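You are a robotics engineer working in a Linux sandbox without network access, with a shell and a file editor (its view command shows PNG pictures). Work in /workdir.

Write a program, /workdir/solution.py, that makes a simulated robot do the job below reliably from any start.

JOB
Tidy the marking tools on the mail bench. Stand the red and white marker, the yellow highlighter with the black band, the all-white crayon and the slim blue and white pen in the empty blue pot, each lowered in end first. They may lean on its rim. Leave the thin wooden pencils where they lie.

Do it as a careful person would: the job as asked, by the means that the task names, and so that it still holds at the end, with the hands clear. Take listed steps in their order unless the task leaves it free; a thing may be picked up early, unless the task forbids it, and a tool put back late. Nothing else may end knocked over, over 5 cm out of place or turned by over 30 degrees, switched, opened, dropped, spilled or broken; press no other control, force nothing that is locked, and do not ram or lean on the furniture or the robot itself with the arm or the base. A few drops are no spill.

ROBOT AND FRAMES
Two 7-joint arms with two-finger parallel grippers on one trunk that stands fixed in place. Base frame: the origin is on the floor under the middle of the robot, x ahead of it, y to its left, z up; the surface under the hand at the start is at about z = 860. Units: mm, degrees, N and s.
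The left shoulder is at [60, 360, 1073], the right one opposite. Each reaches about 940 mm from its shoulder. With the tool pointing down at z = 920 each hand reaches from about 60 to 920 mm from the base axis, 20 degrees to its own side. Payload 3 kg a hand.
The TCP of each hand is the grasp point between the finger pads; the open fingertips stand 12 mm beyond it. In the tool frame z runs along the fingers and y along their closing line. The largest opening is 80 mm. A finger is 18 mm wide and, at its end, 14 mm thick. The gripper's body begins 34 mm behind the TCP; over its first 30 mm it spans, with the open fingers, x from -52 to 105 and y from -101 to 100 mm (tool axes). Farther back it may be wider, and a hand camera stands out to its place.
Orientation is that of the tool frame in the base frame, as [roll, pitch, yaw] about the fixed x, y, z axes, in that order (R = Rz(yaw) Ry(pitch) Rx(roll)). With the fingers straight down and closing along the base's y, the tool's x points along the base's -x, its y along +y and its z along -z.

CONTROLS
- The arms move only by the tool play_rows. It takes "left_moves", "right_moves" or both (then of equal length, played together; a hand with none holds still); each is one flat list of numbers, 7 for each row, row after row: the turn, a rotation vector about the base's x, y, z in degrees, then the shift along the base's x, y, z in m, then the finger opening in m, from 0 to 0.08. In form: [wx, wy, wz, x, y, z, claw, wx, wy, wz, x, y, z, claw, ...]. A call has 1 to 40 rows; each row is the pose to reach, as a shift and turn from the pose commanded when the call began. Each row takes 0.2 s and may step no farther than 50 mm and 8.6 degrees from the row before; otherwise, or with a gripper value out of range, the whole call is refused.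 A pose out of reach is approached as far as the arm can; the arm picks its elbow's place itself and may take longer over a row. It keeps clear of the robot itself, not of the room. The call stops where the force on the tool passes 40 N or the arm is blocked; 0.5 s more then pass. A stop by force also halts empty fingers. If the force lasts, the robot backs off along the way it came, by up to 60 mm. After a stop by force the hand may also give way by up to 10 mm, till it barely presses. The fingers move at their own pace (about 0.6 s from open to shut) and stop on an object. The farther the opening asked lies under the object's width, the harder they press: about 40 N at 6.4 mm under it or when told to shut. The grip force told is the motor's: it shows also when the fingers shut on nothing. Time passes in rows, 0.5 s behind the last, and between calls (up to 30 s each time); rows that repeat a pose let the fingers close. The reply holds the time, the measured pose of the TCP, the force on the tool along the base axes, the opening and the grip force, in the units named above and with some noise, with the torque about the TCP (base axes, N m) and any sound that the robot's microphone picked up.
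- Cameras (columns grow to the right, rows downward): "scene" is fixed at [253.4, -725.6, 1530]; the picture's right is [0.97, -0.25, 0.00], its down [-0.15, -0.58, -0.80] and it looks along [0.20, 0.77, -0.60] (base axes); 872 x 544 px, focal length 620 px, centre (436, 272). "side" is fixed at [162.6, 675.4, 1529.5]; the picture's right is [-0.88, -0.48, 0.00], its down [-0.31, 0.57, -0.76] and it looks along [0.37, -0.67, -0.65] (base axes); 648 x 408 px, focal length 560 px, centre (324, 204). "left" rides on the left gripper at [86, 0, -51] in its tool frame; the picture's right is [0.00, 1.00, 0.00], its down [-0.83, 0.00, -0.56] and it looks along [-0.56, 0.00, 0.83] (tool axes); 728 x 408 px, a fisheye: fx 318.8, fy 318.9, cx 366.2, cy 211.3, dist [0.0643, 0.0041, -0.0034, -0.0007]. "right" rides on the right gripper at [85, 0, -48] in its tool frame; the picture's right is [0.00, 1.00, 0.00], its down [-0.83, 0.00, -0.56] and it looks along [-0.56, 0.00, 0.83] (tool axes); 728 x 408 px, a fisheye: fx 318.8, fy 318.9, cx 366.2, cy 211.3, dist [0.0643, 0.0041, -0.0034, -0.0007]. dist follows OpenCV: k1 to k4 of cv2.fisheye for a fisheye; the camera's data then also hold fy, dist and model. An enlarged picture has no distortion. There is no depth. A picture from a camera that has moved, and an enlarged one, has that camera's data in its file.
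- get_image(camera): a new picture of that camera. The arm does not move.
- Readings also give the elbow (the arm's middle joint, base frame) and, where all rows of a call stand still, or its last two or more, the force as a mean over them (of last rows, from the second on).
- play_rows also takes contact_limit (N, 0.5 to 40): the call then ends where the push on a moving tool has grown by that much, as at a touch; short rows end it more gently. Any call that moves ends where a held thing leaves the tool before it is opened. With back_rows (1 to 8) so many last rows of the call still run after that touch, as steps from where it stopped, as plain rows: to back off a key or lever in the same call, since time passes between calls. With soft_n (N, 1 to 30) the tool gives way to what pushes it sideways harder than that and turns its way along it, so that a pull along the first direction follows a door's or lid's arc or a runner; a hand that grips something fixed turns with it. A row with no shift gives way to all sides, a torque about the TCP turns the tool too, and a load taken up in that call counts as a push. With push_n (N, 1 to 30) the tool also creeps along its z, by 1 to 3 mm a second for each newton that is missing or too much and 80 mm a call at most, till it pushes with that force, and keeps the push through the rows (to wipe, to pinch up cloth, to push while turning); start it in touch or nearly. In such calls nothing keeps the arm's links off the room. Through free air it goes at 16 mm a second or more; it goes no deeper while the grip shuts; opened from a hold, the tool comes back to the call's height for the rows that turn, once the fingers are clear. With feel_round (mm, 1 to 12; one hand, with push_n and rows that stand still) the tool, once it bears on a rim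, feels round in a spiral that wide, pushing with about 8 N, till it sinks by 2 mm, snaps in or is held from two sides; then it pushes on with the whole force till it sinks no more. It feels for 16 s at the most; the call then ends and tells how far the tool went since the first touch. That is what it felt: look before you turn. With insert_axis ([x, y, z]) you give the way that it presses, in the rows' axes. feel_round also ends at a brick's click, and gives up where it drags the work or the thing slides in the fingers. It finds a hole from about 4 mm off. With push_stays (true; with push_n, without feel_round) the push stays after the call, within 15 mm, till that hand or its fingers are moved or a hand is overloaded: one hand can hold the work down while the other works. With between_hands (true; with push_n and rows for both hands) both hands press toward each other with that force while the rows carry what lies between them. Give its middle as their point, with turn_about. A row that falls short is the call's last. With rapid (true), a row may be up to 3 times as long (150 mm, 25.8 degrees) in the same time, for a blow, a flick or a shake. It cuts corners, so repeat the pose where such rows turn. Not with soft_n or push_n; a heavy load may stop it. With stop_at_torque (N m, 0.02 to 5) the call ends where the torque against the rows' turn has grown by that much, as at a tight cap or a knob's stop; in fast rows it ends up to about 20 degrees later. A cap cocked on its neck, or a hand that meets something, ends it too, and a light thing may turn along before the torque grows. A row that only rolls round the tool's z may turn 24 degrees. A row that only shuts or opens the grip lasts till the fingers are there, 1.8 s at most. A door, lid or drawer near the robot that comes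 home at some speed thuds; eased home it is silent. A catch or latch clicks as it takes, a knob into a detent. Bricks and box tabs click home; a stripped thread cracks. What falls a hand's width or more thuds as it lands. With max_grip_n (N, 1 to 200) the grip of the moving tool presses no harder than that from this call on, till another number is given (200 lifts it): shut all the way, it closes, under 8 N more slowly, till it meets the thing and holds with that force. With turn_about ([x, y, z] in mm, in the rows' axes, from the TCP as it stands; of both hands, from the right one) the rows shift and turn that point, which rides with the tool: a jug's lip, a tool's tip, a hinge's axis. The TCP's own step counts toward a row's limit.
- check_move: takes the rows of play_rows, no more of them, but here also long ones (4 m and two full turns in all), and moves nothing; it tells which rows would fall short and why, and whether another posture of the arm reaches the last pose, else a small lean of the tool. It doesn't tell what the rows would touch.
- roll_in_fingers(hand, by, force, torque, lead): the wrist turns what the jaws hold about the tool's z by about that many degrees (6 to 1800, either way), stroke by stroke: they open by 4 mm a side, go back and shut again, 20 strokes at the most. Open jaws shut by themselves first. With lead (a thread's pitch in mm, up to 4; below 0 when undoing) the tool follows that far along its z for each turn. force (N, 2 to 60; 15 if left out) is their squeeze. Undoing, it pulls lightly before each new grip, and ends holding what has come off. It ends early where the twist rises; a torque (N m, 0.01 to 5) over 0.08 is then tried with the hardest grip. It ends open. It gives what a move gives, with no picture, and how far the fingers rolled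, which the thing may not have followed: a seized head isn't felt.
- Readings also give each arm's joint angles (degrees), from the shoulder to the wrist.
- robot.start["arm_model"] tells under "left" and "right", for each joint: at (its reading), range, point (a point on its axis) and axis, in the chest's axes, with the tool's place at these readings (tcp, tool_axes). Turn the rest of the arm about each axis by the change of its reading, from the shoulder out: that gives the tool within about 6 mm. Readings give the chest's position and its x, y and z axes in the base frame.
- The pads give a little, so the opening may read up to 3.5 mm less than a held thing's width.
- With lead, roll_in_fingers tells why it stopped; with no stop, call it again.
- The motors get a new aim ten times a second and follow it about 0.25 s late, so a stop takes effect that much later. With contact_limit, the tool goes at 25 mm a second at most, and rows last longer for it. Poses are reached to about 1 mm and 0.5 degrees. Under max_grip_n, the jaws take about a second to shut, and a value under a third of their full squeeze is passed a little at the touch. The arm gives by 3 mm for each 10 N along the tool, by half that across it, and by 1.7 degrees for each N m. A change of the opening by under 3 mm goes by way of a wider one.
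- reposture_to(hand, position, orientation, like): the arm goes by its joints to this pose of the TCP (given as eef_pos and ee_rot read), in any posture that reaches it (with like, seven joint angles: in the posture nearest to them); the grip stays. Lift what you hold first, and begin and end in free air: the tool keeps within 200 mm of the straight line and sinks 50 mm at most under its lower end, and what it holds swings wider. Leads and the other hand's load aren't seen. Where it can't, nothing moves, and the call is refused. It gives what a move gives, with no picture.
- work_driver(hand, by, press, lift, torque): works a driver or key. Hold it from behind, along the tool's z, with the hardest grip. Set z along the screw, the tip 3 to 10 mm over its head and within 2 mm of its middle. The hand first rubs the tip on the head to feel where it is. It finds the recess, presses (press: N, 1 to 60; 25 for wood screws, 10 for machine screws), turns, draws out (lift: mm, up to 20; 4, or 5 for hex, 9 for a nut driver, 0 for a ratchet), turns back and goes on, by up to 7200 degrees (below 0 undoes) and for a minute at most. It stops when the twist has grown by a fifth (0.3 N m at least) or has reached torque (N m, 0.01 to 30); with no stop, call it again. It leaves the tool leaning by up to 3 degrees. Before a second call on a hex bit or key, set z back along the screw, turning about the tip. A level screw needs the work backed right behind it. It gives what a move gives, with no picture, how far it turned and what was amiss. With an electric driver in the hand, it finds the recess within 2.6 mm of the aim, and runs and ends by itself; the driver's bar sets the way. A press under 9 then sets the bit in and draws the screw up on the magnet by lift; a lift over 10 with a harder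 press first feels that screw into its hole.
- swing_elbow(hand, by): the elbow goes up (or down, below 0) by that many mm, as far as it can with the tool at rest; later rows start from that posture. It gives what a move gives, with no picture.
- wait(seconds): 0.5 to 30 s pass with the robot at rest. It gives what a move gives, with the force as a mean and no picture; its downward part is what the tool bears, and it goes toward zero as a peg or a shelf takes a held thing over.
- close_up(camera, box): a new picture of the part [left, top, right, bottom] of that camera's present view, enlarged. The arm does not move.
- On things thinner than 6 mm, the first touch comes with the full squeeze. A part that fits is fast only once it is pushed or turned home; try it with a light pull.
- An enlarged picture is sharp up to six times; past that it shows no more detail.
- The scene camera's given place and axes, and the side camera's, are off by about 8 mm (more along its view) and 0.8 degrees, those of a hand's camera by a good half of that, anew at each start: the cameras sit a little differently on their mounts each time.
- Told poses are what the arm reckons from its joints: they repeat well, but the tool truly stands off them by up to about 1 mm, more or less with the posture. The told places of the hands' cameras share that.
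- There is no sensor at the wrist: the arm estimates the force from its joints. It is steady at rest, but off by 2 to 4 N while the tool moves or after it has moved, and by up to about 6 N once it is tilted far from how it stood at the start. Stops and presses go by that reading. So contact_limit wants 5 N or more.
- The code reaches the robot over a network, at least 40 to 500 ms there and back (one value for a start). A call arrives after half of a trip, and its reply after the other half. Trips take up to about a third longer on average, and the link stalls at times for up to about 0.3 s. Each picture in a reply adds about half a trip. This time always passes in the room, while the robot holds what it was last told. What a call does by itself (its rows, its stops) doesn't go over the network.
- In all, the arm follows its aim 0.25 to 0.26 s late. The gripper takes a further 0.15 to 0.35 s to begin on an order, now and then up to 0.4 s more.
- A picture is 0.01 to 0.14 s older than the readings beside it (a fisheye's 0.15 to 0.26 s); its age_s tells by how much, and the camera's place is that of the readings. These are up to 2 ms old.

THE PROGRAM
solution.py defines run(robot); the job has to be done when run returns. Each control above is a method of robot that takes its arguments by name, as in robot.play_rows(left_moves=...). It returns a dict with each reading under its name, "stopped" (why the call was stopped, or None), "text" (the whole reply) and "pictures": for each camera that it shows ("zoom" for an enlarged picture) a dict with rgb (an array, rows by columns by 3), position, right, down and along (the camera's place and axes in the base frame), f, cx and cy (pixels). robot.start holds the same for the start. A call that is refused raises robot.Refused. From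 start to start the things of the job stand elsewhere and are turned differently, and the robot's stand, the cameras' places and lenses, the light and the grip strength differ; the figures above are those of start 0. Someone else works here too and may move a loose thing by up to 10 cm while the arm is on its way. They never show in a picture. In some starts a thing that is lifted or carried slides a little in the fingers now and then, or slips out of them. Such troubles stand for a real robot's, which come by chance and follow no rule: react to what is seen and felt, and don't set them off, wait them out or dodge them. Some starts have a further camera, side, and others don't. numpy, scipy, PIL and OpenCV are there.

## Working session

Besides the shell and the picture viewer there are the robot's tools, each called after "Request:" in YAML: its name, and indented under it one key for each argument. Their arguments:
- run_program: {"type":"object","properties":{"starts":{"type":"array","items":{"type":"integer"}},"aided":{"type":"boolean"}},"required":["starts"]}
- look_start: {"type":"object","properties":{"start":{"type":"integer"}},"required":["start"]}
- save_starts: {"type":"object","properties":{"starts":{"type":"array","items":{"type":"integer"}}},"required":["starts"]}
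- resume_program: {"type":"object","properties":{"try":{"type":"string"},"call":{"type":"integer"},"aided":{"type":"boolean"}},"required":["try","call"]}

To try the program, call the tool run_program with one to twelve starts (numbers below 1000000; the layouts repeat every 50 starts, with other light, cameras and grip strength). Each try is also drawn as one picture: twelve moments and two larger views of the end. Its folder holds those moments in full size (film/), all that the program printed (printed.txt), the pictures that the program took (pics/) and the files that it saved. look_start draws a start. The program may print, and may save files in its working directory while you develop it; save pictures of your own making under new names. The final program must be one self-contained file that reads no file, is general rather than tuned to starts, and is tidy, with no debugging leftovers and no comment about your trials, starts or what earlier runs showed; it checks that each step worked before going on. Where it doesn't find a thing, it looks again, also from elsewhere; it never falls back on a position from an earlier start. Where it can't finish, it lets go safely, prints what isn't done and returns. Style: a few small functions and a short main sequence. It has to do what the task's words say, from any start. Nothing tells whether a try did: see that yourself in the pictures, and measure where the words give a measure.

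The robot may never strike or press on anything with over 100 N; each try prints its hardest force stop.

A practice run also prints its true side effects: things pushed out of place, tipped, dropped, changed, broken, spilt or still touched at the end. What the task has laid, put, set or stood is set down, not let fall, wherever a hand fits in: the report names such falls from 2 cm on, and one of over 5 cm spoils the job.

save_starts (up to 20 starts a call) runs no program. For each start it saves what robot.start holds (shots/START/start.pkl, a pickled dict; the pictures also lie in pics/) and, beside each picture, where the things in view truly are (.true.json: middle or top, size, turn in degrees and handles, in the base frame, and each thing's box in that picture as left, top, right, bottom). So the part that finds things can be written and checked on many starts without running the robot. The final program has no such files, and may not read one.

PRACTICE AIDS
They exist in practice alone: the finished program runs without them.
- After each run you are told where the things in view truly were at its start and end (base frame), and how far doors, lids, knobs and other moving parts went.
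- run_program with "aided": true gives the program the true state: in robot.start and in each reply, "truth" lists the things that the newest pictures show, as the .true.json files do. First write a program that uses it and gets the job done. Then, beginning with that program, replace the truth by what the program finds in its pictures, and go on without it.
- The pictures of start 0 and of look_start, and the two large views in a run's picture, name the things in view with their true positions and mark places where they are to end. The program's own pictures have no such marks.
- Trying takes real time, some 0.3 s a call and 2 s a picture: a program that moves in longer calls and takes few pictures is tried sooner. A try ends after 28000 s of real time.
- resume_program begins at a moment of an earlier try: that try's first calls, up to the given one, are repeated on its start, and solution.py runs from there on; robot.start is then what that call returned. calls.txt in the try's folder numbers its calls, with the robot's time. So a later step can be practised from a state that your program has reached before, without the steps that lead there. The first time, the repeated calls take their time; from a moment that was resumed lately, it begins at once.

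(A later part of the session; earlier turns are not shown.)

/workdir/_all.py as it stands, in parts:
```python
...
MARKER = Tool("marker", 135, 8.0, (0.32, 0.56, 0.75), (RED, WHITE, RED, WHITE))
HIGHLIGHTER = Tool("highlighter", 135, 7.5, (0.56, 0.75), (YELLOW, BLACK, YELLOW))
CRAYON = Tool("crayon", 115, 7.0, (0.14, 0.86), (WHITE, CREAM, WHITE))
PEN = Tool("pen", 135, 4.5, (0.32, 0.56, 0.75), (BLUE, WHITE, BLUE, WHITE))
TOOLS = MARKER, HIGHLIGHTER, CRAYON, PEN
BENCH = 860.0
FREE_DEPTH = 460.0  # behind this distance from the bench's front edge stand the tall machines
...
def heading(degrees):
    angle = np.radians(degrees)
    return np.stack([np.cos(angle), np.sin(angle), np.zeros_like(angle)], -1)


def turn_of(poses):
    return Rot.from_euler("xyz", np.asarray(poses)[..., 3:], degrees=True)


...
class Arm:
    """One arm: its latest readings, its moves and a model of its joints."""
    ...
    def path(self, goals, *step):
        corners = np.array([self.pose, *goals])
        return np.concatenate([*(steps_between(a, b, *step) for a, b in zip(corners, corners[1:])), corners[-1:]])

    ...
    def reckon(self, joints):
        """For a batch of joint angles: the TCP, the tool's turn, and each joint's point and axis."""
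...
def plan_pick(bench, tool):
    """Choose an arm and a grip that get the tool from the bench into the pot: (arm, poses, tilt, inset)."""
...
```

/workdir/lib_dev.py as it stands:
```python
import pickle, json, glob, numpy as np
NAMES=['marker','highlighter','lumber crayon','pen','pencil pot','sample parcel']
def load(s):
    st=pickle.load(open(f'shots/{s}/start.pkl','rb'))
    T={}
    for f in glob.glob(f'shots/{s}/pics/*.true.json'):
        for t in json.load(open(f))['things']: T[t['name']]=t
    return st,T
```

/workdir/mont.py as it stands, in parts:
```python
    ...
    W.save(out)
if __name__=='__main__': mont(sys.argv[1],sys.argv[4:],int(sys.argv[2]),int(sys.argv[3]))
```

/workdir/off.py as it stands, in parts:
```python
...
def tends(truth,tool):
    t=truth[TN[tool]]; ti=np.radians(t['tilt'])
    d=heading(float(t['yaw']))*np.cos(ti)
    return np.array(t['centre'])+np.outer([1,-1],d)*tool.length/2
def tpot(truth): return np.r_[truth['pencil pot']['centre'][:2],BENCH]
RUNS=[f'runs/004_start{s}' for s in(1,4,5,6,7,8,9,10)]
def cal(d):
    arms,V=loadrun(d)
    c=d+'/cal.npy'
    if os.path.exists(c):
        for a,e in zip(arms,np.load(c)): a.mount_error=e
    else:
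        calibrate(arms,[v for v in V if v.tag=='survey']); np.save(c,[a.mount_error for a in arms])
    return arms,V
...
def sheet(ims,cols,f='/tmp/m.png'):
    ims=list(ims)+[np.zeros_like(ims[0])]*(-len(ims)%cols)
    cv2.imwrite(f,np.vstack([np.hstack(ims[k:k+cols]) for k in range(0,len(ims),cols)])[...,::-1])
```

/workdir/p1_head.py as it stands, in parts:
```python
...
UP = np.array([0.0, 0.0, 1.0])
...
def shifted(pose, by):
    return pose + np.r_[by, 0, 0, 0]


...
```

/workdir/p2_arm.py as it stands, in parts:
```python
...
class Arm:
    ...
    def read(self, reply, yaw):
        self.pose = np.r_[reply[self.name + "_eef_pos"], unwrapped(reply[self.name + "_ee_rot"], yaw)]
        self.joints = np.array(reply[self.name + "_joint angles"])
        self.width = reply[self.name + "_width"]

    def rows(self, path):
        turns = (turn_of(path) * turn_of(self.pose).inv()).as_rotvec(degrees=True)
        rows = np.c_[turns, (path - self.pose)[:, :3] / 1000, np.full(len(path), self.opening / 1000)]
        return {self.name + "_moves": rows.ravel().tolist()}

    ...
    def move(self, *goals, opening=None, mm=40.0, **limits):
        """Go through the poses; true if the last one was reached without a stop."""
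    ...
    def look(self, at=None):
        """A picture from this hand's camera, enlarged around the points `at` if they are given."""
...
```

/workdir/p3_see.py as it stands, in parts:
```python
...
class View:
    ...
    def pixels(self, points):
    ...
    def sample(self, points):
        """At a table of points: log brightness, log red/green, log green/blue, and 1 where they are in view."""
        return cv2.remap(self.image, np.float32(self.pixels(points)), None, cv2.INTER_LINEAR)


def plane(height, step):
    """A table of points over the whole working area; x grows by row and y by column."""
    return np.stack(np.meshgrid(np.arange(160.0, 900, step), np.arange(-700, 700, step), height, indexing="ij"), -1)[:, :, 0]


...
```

View /tmp/m.png

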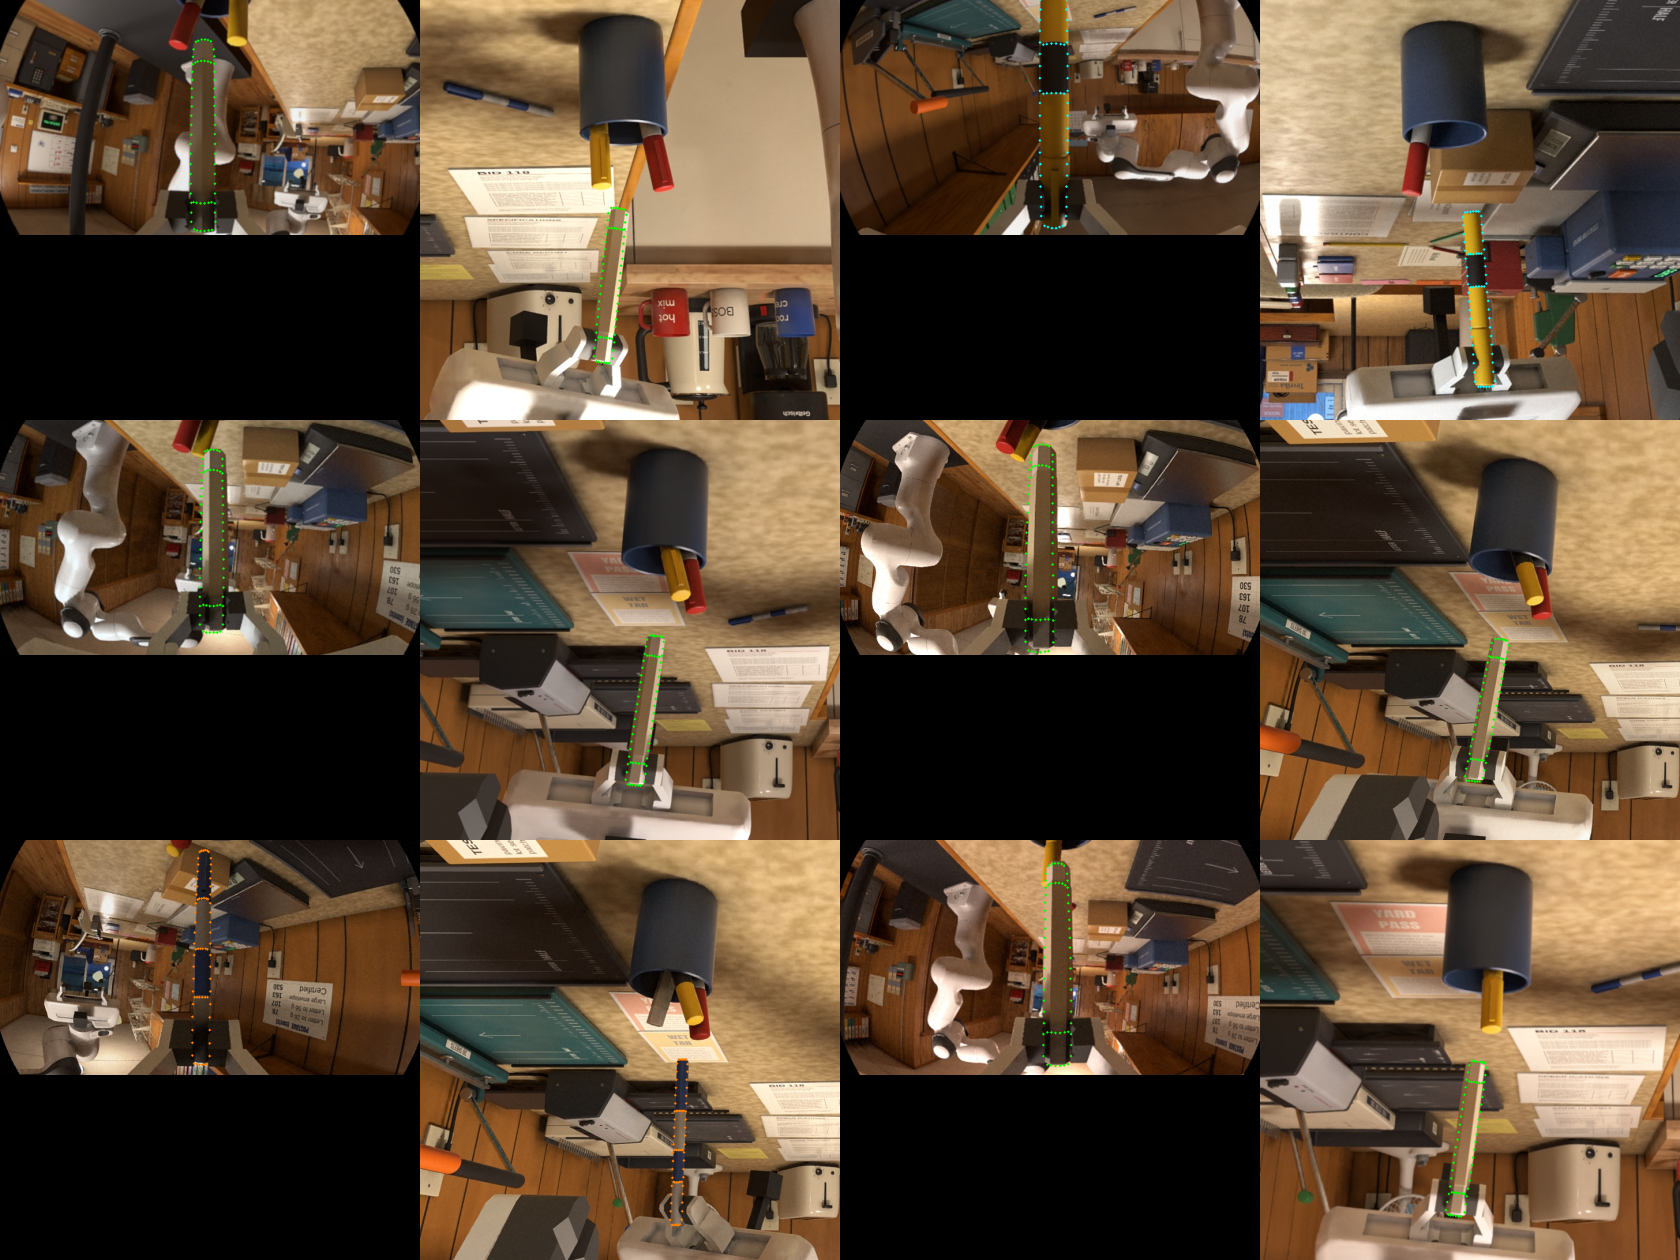

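```bash
cd /workdir && grep -h "check:" runs/004_start{7,10}/printed.txt | sed 's/.*(row/(row/' | cut -c1-75 | sort | uniq -c | sort -rn | head -8; cat t.py | head -40; python3 -c "
import pickle
s=pickle.load(open('shots/1/start.pkl','rb'))
for n in('left','right'):
  m=s['arm_model'][n]; print(m['range']); print(m['at'])
print(m['point']); print(m['axis'])"
```

```text
     13 (row 8: joint 2, 7 at its end (1 is at the shoulder); short by 1.0 mm and 1
     12 (row 9: joint 2, 7 at its end (1 is at the shoulder); short by 78.0 mm and 
     11 (row 9: joint 2, 7 at its end (1 is at the shoulder); short by 101.0 mm and
     10 (row 8: joint 2, 7 at its end (1 is at the shoulder); short by 2.0 mm and 1
      9 (row 9: the arm would meet the robot's body; short by 11.0 mm and 0.0 degre
      6 (row 8: joint 2, 7 at its end (1 is at the shoulder); short by 1.0 mm and 7
      5 (row 9: the arm would meet the robot's body; short by 14.0 mm and 0.0 degre
      5 (row 8: joint 2, 7 at its end (1 is at the shoulder); short by 1.0 mm and 8
import time,sys
exec(open('p1_head.py').read()+open('p2_arm.py').read()+open('p4_plan.py').read())
from lib_dev import *
np.set_printoptions(precision=0,suppress=True,linewidth=200)
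Arm.can_follow=lambda s,g:True
class R: pass
class B:
    def seat(s,t): return heading({MARKER:205.,HIGHLIGHTER:285.,CRAYON:65.,PEN:135.}[t])
def tends(t,L): return np.array(t['centre'])+np.outer([1,-1],heading(t['yaw']))*L/2
for s in range(int(sys.argv[1]),20,2):
    st,T=load(s); r=R(); r.start=st; b=B(); b.arms=[Arm(r,'left'),Arm(r,'right')]
    from kin import Kin
    for a in b.arms:
        a.pose=np.array([400,470*a.side,1170,180,35,180-90*a.side],float); k=Kin(st,a.name); a.joints,_=k.follow(k.at,a.pose[:3],turn_of(a.pose).as_matrix())
    pc=T['sample parcel']['centre']; b.back=pc[0]-550+256+FREE_DEPTH; b.pot=np.r_[T['pencil pot']['centre'][:2],BENCH]
    b.clutter=cKDTree([[pc[0]+x,pc[1]+y,z] for x in range(-55,56,5) for y in range(-75,76,5) for z in range(870,931,10)])
    b.lying={t:tends(T[n],t.length) for t,n in zip(TOOLS,NAMES)}; b.standing={}
    for t in TOOLS:
        t0=time.time(); p=plan_pick(b,t)
        if p is None: print(s,t.name,'NONE'); continue
        a,route,tilt,inset=p; e=in_room(route[-1],in_hand(route[1],b.lying.pop(t))); room=hand_gap(b,np.array(route[-1:]),2*t.radius+4,t)[0]; b.standing[t]=e; e=e[np.argsort(e[:,2])]
        print(s,t.name,a.name,tilt,inset,'yaw %.0f'%route[1][5],route[-1],'foot/top',(e-b.pot)[:,:2].ravel(),'room %.1f t %.1f'%(room,time.time()-t0))
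[[-164.0, 164.0], [-99.0, 99.0], [-164.0, 164.0], [6.0, 174.0], [-164.0, 164.0], [-33.0, 179.0], [-209.0, 119.0]]
[16.08, -0.47, 5.12, 91.06, 0.08, 89.34, 21.18]
[[-164.0, 164.0], [-99.0, 99.0], [-164.0, 164.0], [6.0, 174.0], [-164.0, 164.0], [-33.0, 179.0], [-209.0, 119.0]]
[1.76, -31.39, -1.78, 132.59, -0.93, 78.8, 0.46]
[[60.0, -360.0, 0.0], [60.0, -360.0, 0.0], [-104.5, -365.1, 269.7], [-34.1, -365.5, 312.7], [358.6, -363.9, 319.0], [358.6, -363.9, 319.0], [446.6, -363.2, 212.0]]
[[0.0, 0.0, 1.0], [-0.0308, 0.9995, 0.0], [-0.5207, -0.016, 0.8536], [-0.0043, 0.9999, 0.0162], [0.9809, 0.0074, -0.1944], [-0.0075, 1.0, 0.0003], [-0.0001, 0.0003, -1.0]]
```

```bash
cd /workdir && sed -n 30,44p runs/004_start1/calls.txt | cut -c1-200; cat > t9.py <<'EOF'
from off import *
from lib_dev import *
class R: pass
def follow(a,goals):
    for goal in a.path(goals):
        low,high=a.model['range'].T; joints=a.joints[None]; goal=goal[None]; aim=turn_of(goal)
        for _ in range(4):
            tcp, turn, points, axes = a.reckon(joints)
            error = np.c_[goal[:, :3] - tcp, (aim * turn.inv()).as_rotvec() * 300]
            effect = np.concatenate([np.cross(axes, tcp[:, None] - points), axes * 300], 2)
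            step = effect @ np.linalg.solve(effect.swapaxes(1, 2) @ effect + 20 * np.eye(6), error[..., None])
            joints = np.clip(joints + np.degrees(step[..., 0]), low, high)
        a.joints=joints[0]; a.pose=goal[0]
    return a.joints.round(),round(np.linalg.norm(error))
if __name__=='__main__':
  st,T=load(1); r=R(); r.start=st; a=Arm(r,'right')
  for x,y,z,pitch,turn in[(470,170,1200,-22,0),(520,340,1200,-15,15),(420,430,1170,-5,70)]:
    print(follow(a,[[x,y*a.side,z,180,pitch,180-turn*a.side]]))
  print(follow(a,[[400,-485,1170,180,33,270]]))
  class B:
    def seat(s,t): return heading({MARKER:205.,HIGHLIGHTER:285.,CRAYON:65.,PEN:135.}[t])
  b=B(); b.arms=[a]; pc=T['sample parcel']['centre']; print(pc); b.back=pc[0]-550+256+FREE_DEPTH; b.pot=tpot(T)
  b.clutter=cKDTree([[pc[0]+x,pc[1]+y,z] for x in range(-55,56,5) for y in range(-75,76,5) for z in range(870,931,10)])
  b.lying={t:tends(T,t) for t in TOOLS[1:]}; b.standing={}
  Arm.can_follow=lambda s,g:True
  p=plan_pick(b,HIGHLIGHTER)
  for i,g in enumerate(a.path(p[1],200.,30.),1): print(i,g.round(),*follow(a,[g]))
EOF
python3 t9.py
```

```text
30 45.5 s play_rows
31 47.2 s play_rows
32 50.6 s play_rows
33 50.7 s close_up
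34 52.4 s play_rows
35 52.5 s close_up
36 56.7 s play_rows
37 58.2 s check_move
38 58.3 s check_move
39 58.4 s check_move
40 58.5 s check_move
41 58.6 s check_move
42 58.6 s check_move
43 58.7 s check_move
44 58.8 s check_move
(array([  9.,  -6.,  11., 104.,   9., 103.,  20.]), 0)
(array([  2.,  -8.,   1., 107.,  -3.,  96., -11.]), 0)
(array([  6., -35., -11., 137., -11.,  80., -71.]), 0)
(array([  15.,  -36.,  -40.,  132.,    9.,   87., -109.]), 0)
[550.0, -330.0, 895.0]
1 [ 394. -466. 1158.  180.   23.  245.] [  3. -44. -26. 144.   6.  73. -83.] 0
2 [ 388. -446. 1146.  180.   14.  220.] [ -6. -46. -12. 150.   3.  68. -55.] 0
3 [ 382. -427. 1134.  180.    4.  195.] [-13. -45.   1. 150.   2.  72. -28.] 0
4 [ 377. -407. 1122.  180.   -6.  170.] [-19. -40.   9. 146.   5.  80.  -3.] 0
5 [ 371. -388. 1111.  180.  -16.  144.] [-24. -36.  12. 144.  12.  86.  18.] 0
6 [ 365. -368. 1099.  180.  -26.  119.] [-28. -35.  12. 146.  24.  89.  37.] 0
7 [ 359. -349. 1087.  180.  -35.   94.] [-31. -41.  11. 154.  38.  86.  53.] 0
8 [ 353. -329. 1075.  180.  -45.   69.] [-32. -54.  11. 167.  55.  79.  67.] 0
9 [ 353. -329.  975.  180.  -45.   69.] [-30. -41.  16. 174.  65.  65.  53.] 0
10 [ 353. -329.  874.  180.  -45.   69.] [-29. -15.  19. 172.  81.  50.  30.] 0
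11 [ 353. -329.  975.  180.  -45.   69.] [-30. -41.  16. 174.  65.  65.  53.] 0
12 [ 353. -329. 1075.  180.  -45.   69.] [-32. -54.  11. 167.  55.  79.  67.] 0
13 [ 359. -314. 1081.  179.  -33.   92.] [-28. -46.  15. 157.  42.  83.  58.] 0
14 [ 365. -298. 1088.  178.  -20.  115.] [-24. -43.  20. 152.  32.  82.  47.] 0
15 [ 370. -282. 1094.  177.   -8.  138.] [-19. -45.  24. 151.  25.  77.  33.] 0
16 [ 376. -266. 1100.  176.    4.  162.] [-12. -50.  24. 155.  21.  68.  16.] 0
17 [ 382. -251. 1107.  175.   17.  185.] [ -3. -54.  20. 161.  23.  56.  -4.] 0
18 [ 387. -235. 1113.  174.   29.  208.] [  9. -55.   9. 166.  27.  44. -29.] 0
19 [ 393. -219. 1120.  173.   41.  231.] [ 23. -52.  -9. 166.  34.  40. -59.] 0
20 [ 399. -204. 1126.  172.   54.  254.] [ 38. -48. -29. 160.  39.  49. -87.] 0
21 [ 391. -179.  978.  172.   54.  254.] [  59.  -34.  -46.  167.   60.   30. -116.] 0
22 [ 391. -179.  978.  172.   54.  254.] [  59.  -34.  -46.  167.   60.   30. -116.] 0
```

```bash
cd /workdir && cat > e1.py <<'EOF'


def run(robot):
    np.set_printoptions(precision=0,suppress=True,linewidth=200)
    a=Arm(robot,'right')
    for x,y,z,pitch,turn in[(470,170,1200,-22,0),(520,340,1200,-15,15),(420,430,1170,-5,70)]:
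        a.move([x,y*a.side,z,180,pitch,180-turn*a.side]); v=a.look(); p=a.pose; a.read(robot.wait(seconds=1),p[5]); w=a.look()
        sh=cv2.phaseCorrelate(v.image[50:280,150:580,0].copy(),w.image[50:280,150:580,0].copy(),cv2.createHanningWindow((430,230),cv2.CV_32F))[0]
        print('settle px %.2f %.2f'%sh,(a.pose-p).round(2).tolist(),a.joints)
    a.move([400,-485,1170,180,33,270]); print(a.joints)
    up=np.array([353,-329,1075,180,-45,69.]); g=shifted(up,-UP*180)
    for step in (200.,30.),(40.,7.5):
        print(robot.check_move(**a.rows(a.path([up,g],*step)))['text'][:220])
    P=a.path([up,g],200.,30.)
    for q in P[:-1]:
        c=robot.check_move(**a.rows(a.path([q],200.,30.)))['text'][:170]
        print(a.move(q),a.pose,a.joints,c if 'short' in c else '')
    a.move(up)
EOF
cat p1_head.py p2_arm.py p3_see.py p4_plan.py e1.py > solution.py
```

```text
(no output)
```

Request:
run_program:
  starts: [1]
  aided: true

```text
start 1: the program ran to its end; ended at 31 s after 34 calls; force stops 0; side effects: none; picture: runs/005_start1/film.png
truly, at the start (base frame, mm): marker middle [502.0, -38.0, 868.0], turned -148.0 degrees; pencil pot middle [391.0, -145.0, 905.0], turned -179.0 degrees; highlighter middle [371.0, -283.0, 867.0], turned 69.0 degrees; lumber crayon middle [279.0, -128.0, 867.0], turned -87.0 degrees; pen middle [369.0, 168.0, 864.0], turned -25.0 degrees; sample parcel middle [550.0, -330.0, 895.0], turned -88.0 degrees; hole punch lever middle [827.0, 230.0, 1051.0], turned to -0.0 degrees (shut 0.0, open 36.0); heavy stapler lever middle [808.0, 23.0, 1043.0], turned to -0.0 degrees (shut 0.0, open 24.0); postal scale tare key middle [629.0, -385.0, 888.0], slid to -0.0 (shut 0.0, open 3.0); sign in a laminating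 pouch middle [570.0, 185.0, 860.0], turned 178.0 degrees; postage meter clear key middle [769.0, -487.0, 978.0], slid to -0.0 (shut 0.0, open 3.0); postage meter zero key middle [769.0, -514.0, 978.0], slid to -0.0 (shut 0.0, open 3.0); postal scale middle [723.0, -330.0, 882.0], turned -90.0 degrees; postage meter enter key middle [769.0, -541.0, 978.0], slid to -0.0 (shut 0.0, open 3.0); sealed letter middle [557.0, -623.0, 870.0], turned -88.0 degrees; sealed letter middle [557.0, -619.0, 866.0], turned -90.0 degrees
truly, at the end (base frame, mm): marker middle [502.0, -38.0, 868.0], turned -148.0 degrees; pencil pot middle [391.0, -145.0, 905.0], turned -179.0 degrees; highlighter middle [295.0, -226.0, 867.0], turned 69.0 degrees; lumber crayon middle [279.0, -128.0, 867.0], turned -87.0 degrees; pen middle [369.0, 168.0, 864.0], turned -25.0 degrees; sample parcel middle [550.0, -330.0, 895.0], turned -88.0 degrees; hole punch lever middle [827.0, 230.0, 1051.0], turned to -0.0 degrees (shut 0.0, open 36.0); postal scale tare key middle [629.0, -385.0, 888.0], slid to -0.0 (shut 0.0, open 3.0); heavy stapler lever middle [808.0, 23.0, 1043.0], turned to -0.0 degrees (shut 0.0, open 24.0); sign in a laminating pouch middle [570.0, 185.0, 860.0], turned 178.0 degrees; sealed letter middle [557.0, -615.0, 862.0], turned -92.0 degrees; sealed letter middle [557.0, -619.0, 866.0], turned -90.0 degrees; sealed letter middle [557.0, -623.0, 870.0], turned -88.0 degrees; postal scale middle [723.0, -330.0, 882.0], turned -90.0 degrees; sign in a laminating pouch middle [570.0, 325.0, 861.0], turned -179.0 degrees; staple driver middle [841.0, 23.0, 937.0], slid to 0.0 (shut -1.0, open 13.0)
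truly, parts that move: hole punch lever turns from 0 (shut) to 36 (open) degrees: -0 at the start, -0 to -0 on the way, -0 at the end; heavy stapler lever turns from 0 (shut) to 24 (open) degrees: -0 at the start, -0 to -0 on the way, -0 at the end; postal scale tare key slides from 0 (shut) to 3 (open) mm: -0 at the start, -0 to -0 on the way, -0 at the end; postage meter clear key slides from 0 (shut) to 3 (open) mm: -0 at the start, -0 to -0 on the way, -0 at the end; postage meter zero key slides from 0 (shut) to 3 (open) mm: -0 at the start, -0 to -0 on the way, -0 at the end; postage meter enter key slides from 0 (shut) to 3 (open) mm: -0 at the start, -0 to -0 on the way, -0 at the end; staple driver slides from -1 (shut) to 13 (open) mm: 0 at the start, 0 to 0 on the way, 0 at the end; postage meter seven key slides from 0 (shut) to 3 (open) mm: -0 at the start, -0 to -0 on the way, -0 at the end
settle px 0.25 -0.02 [0.0, -0.7, -0.2, -0.1, 0.0, -0.1] [  9.  -6.  11. 104.   9. 102.  20.]
settle px 0.68 0.14 [0.0, 0.4, 0.1, 0.0, 0.0, -0.1] [  2.  -8.   1. 107.  -3.  97. -11.]
settle px 0.19 0.26 [0.1, 0.0, 0.0, 0.0, -0.1, -0.1] [  6. -35. -12. 137. -12.  80. -71.]
[  16.  -36.  -41.  132.    9.   87. -108.]
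right hand would fall short: row 8, 9, 10 (row 8: joint 2, 7 at its end (1 is at the shoulder); short by 1.0 mm and 8.0 degrees; another posture of the arm reaches the last pose)
right hand would fall short: row 26, 27, 28, 29, 30, 31, 32, 33, 34, 35 (row 26: joint 2, 7 at its end (1 is at the shoulder); short by 2.0 mm and 19.0 degrees; another posture of the arm reaches the last pose)
True [ 394. -465. 1158.  180.   23.  245.] [  4. -44. -26. 144.   5.  73. -82.] 
True [ 388. -446. 1146.  180.   14.  220.] [ -6. -46. -12. 150.   2.  68. -55.] 
True [ 382. -428. 1134.  180.    4.  195.] [-12. -44.  -0. 150.   2.  72. -28.] 
True [ 376. -406. 1122.  180.   -6.  170.] [-18. -40.   8. 146.   4.  80.  -3.] 
True [ 371. -388. 1111.  180.  -15.  144.] [-22. -36.  11. 144.  12.  86.  19.] 
True [ 365. -368. 1099.  180.  -25.  120.] [-27. -35.  11. 146.  23.  89.  37.] 
True [ 359. -349. 1086.  180.  -35.   94.] [-30. -41.  10. 154.  38.  86.  53.] 
True [ 354. -329. 1075.  180.  -45.   69.] [-32. -53.  10. 167.  55.  79.  67.] 
True [ 353. -329.  896.  180.  -45.   69.] [-54. -27.  45. 173.  83.  64.  34.]
```

```bash
cd /workdir && cat > t10.py <<'EOF'
from off import *
def grain_of(view,grid):
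    flat=view.sample(grid)
    grain = cv2.GaussianBlur(flat[..., 0], (0, 0), 1) - cv2.GaussianBlur(flat[..., 0], (0, 0), 3)
    return np.tanh(grain/0.04)*(flat[...,3]>.99)
ims=[]
for d in RUNS[:6]:
    arms,V=cal(d); views=V[:6]; grid=plane(BENCH,2); t=time.process_time()
    G=[grain_of(v,grid) for v in views]
    blur=lambda x: cv2.GaussianBlur(x,(0,0),4)
    P=[np.sqrt(blur(g*g)+0.01) for g in G]
    flat=[np.max([blur(G[i]*G[j])/P[i]/P[j] for j in range(6) if j!=i],0)>0.7 for i in range(6)]
    C=[v.sample(grid) for v in views]
    col=[np.median(c[f],0) for c,f in zip(C,flat)]
    bare=[(np.linalg.norm((c-k)*[.08,1,1,1],axis=-1)<0.09) for c,k in zip(C,col)]
    bare=[ndimage.binary_dilation(f,iterations=8,mask=b) for f,b in zip(flat,bare)]
    H=np.zeros(plane(0,4).shape[:2]); solid=np.ones_like(H,bool)
    for h in range(10,101,10):
        g=plane(BENCH+h,4); n=0
        for v,f in zip(views,bare):
            q=v.eye+(g-v.eye)*(v.eye[2]-BENCH)/(v.eye[2]-BENCH-h)
            n=n+cv2.remap(np.float32(f),np.float32((q-grid[0,0])[...,1::-1]/2),None,cv2.INTER_NEAREST)
        solid&=n<1; H+=10*solid
    im=cv2.remap(views[3].picture['rgb'],np.float32(views[3].pixels(grid)),None,1); im[bare[3]]=im[bare[3]]//2+np.uint8([0,80,0])
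    hm=cv2.applyColorMap(np.uint8(cv2.resize(H,im.shape[1::-1],interpolation=0)*2.5),cv2.COLORMAP_JET)[...,::-1].copy()
    pc=np.array(V[5].truth['sample parcel']['centre']); p=((pc-grid[0,0])/2)[1::-1]
    cv2.rectangle(hm,tuple((p-[35,25]).astype(int)),tuple((p+[35,25]).astype(int)),(255,255,255))
    ims+=[im[:300],hm[:300]]; print(time.process_time()-t)
sheet(ims[:8],2)
EOF
python3 t10.py
```

```text
0.46202312
0.4145062799999999
0.4094003300000004
0.4190826989999996
0.41590156
0.4193913800000004
```

View /tmp/m.png

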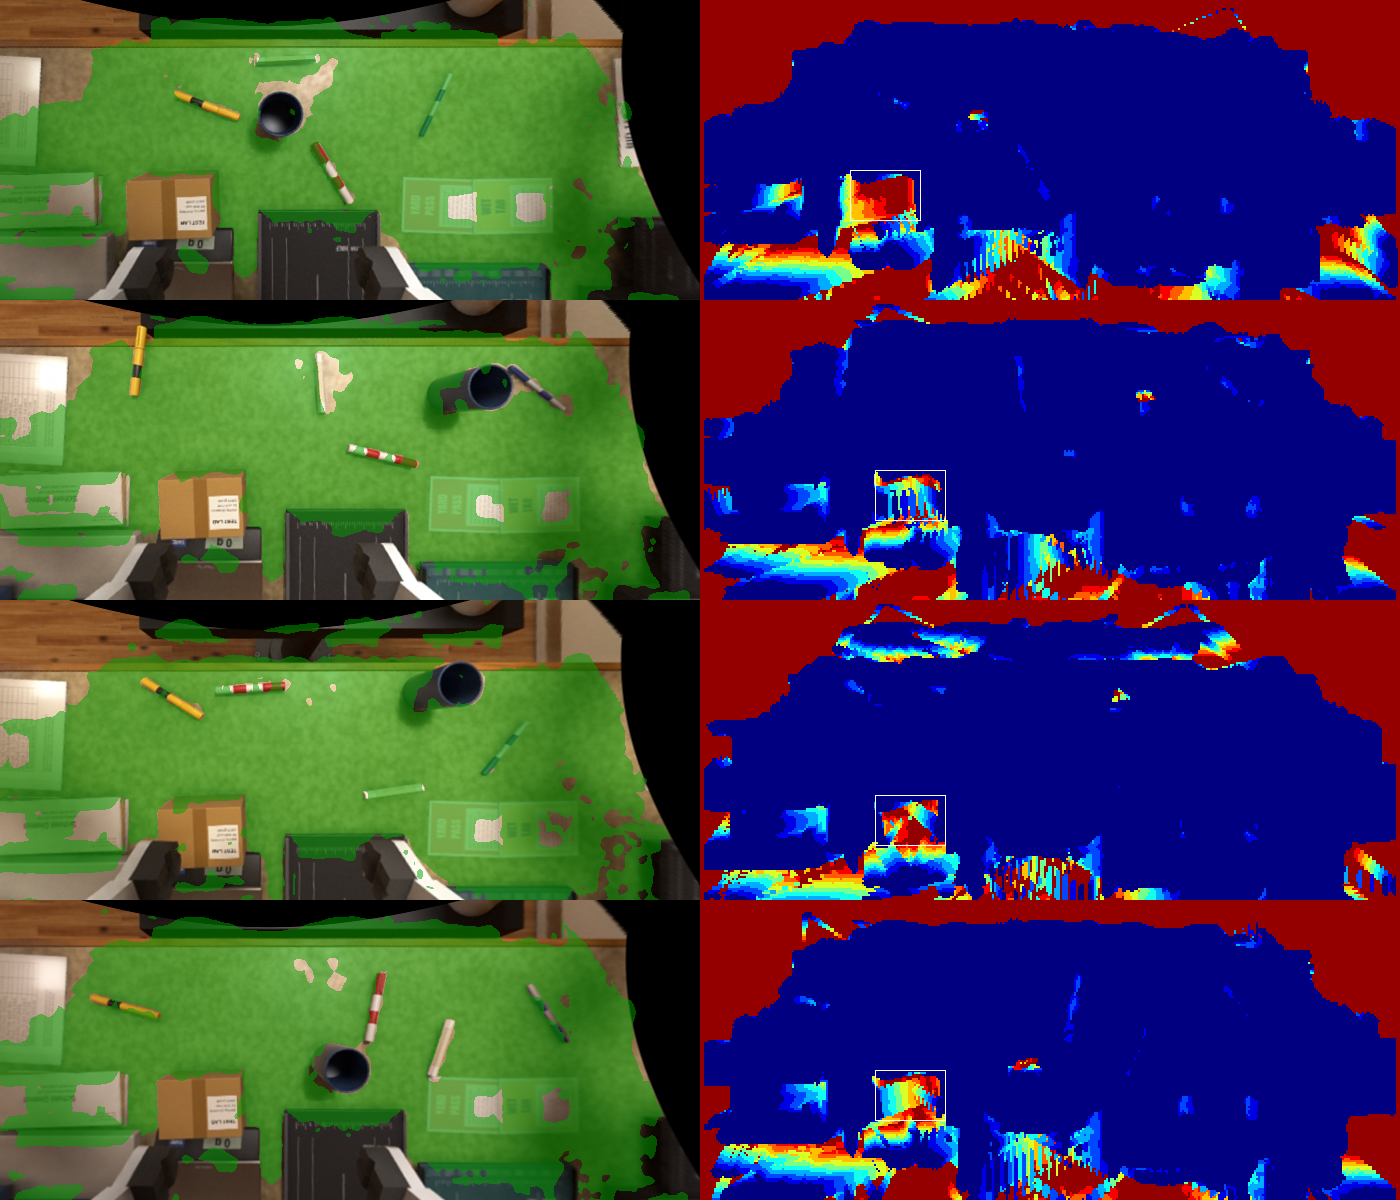

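```bash
cd /workdir && python3 - <<'EOF'
import json,glob,numpy as np,collections
D=collections.defaultdict(list)
from lib_dev import *
for s in range(20):
    st,T=load(s); e=T['sample parcel']['centre'][0]-294
    for n,t in T.items():
        if 'centre' in t and 'key' not in n: D[n].append([t['centre'][0]-e,*t['centre'][1:],*t['size'],t['yaw'],t['foot_top_z'][1]-860])
    D['hands'].append([*st['left_eef_pos'],*st['right_eef_pos'],st['left_ee_rot'][2]%360,st['right_ee_rot'][2]%360])
np.set_printoptions(precision=0,suppress=True,linewidth=200)
for n,x in D.items():
    x=np.array(x)
    if n=='hands' or (x[:,0].min()<620 and abs(x[:,1]).min()<650): print('%-26s'%n[:26],len(x),x.min(0),x.max(0))
EOF
```

```text
Traceback (most recent call last):
  File "<stdin>", line 7, in <module>
KeyError: 'size'
```

```bash
cd /workdir && python3 - <<'EOF'
import json,glob,numpy as np,collections
D=collections.defaultdict(list)
from lib_dev import *
for s in range(20):
    st,T=load(s); e=T['sample parcel']['centre'][0]-294
    for n,t in T.items():
        if 'size' in t and 'key' not in n: D[n].append([t['centre'][0]-e,t['centre'][1],*t['size'][:2],t['yaw'],t['foot_top_z'][1]-860])
    D['hands'].append([*st['left_eef_pos'],*st['right_eef_pos'],st['left_ee_rot'][2]%360,st['right_ee_rot'][2]%360])
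np.set_printoptions(precision=0,suppress=True,linewidth=200)
for n,x in D.items():
    x=np.array(x)
    if n=='hands' or (x[:,0].min()<620 and abs(x[:,1]).min()<650): print('%-22s'%n[:22],len(x),x.min(0),x.max(0))
EOF
```

```text
marker                 20 [  -6. -320.  135.   13. -149.   16.] [246.  55. 135.  13. 170.  16.]
pencil pot             20 [  27. -145.   72.   72. -179.   90.] [227. 274.  72.  72. 172.  90.]
highlighter            20 [  14. -449.  135.   12. -180.   15.] [227. -30. 135.  12. 173.  15.]
lumber crayon          20 [   8. -128.  115.   13. -176.   15.] [246. 397. 115.  13. 179.  15.]
pen                    20 [  28.   45.  135.    7. -129.    9.] [240. 452. 135.   7. 174.   9.]
sign in a laminating p 18 [ 314.  185.  110.  160. -179.    1.] [314. 425. 110. 160. 178.   2.]
sample parcel          20 [ 294. -380.  140.  100.  -88.   70.] [ 294. -180.  140.  100.  -88.   70.]
hands                  20 [ 441.   61. 1169.  432. -391. 1164.  180.  180.] [ 640.  355. 1268.  630. -125. 1266.  180.  180.]
postal scale           14 [ 466. -330.  205.  225.  -90.   44.] [ 467. -230.  205.  225.  -90.   44.]
sealed letter          3 [ 301. -619.  241.  105.  -92.    4.] [ 301. -469.  241.  105.  -90.    8.]
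hole punch             2 [551. 230. 300. 255. -90.  82.] [552. 280. 300. 255. -90.  82.]
```

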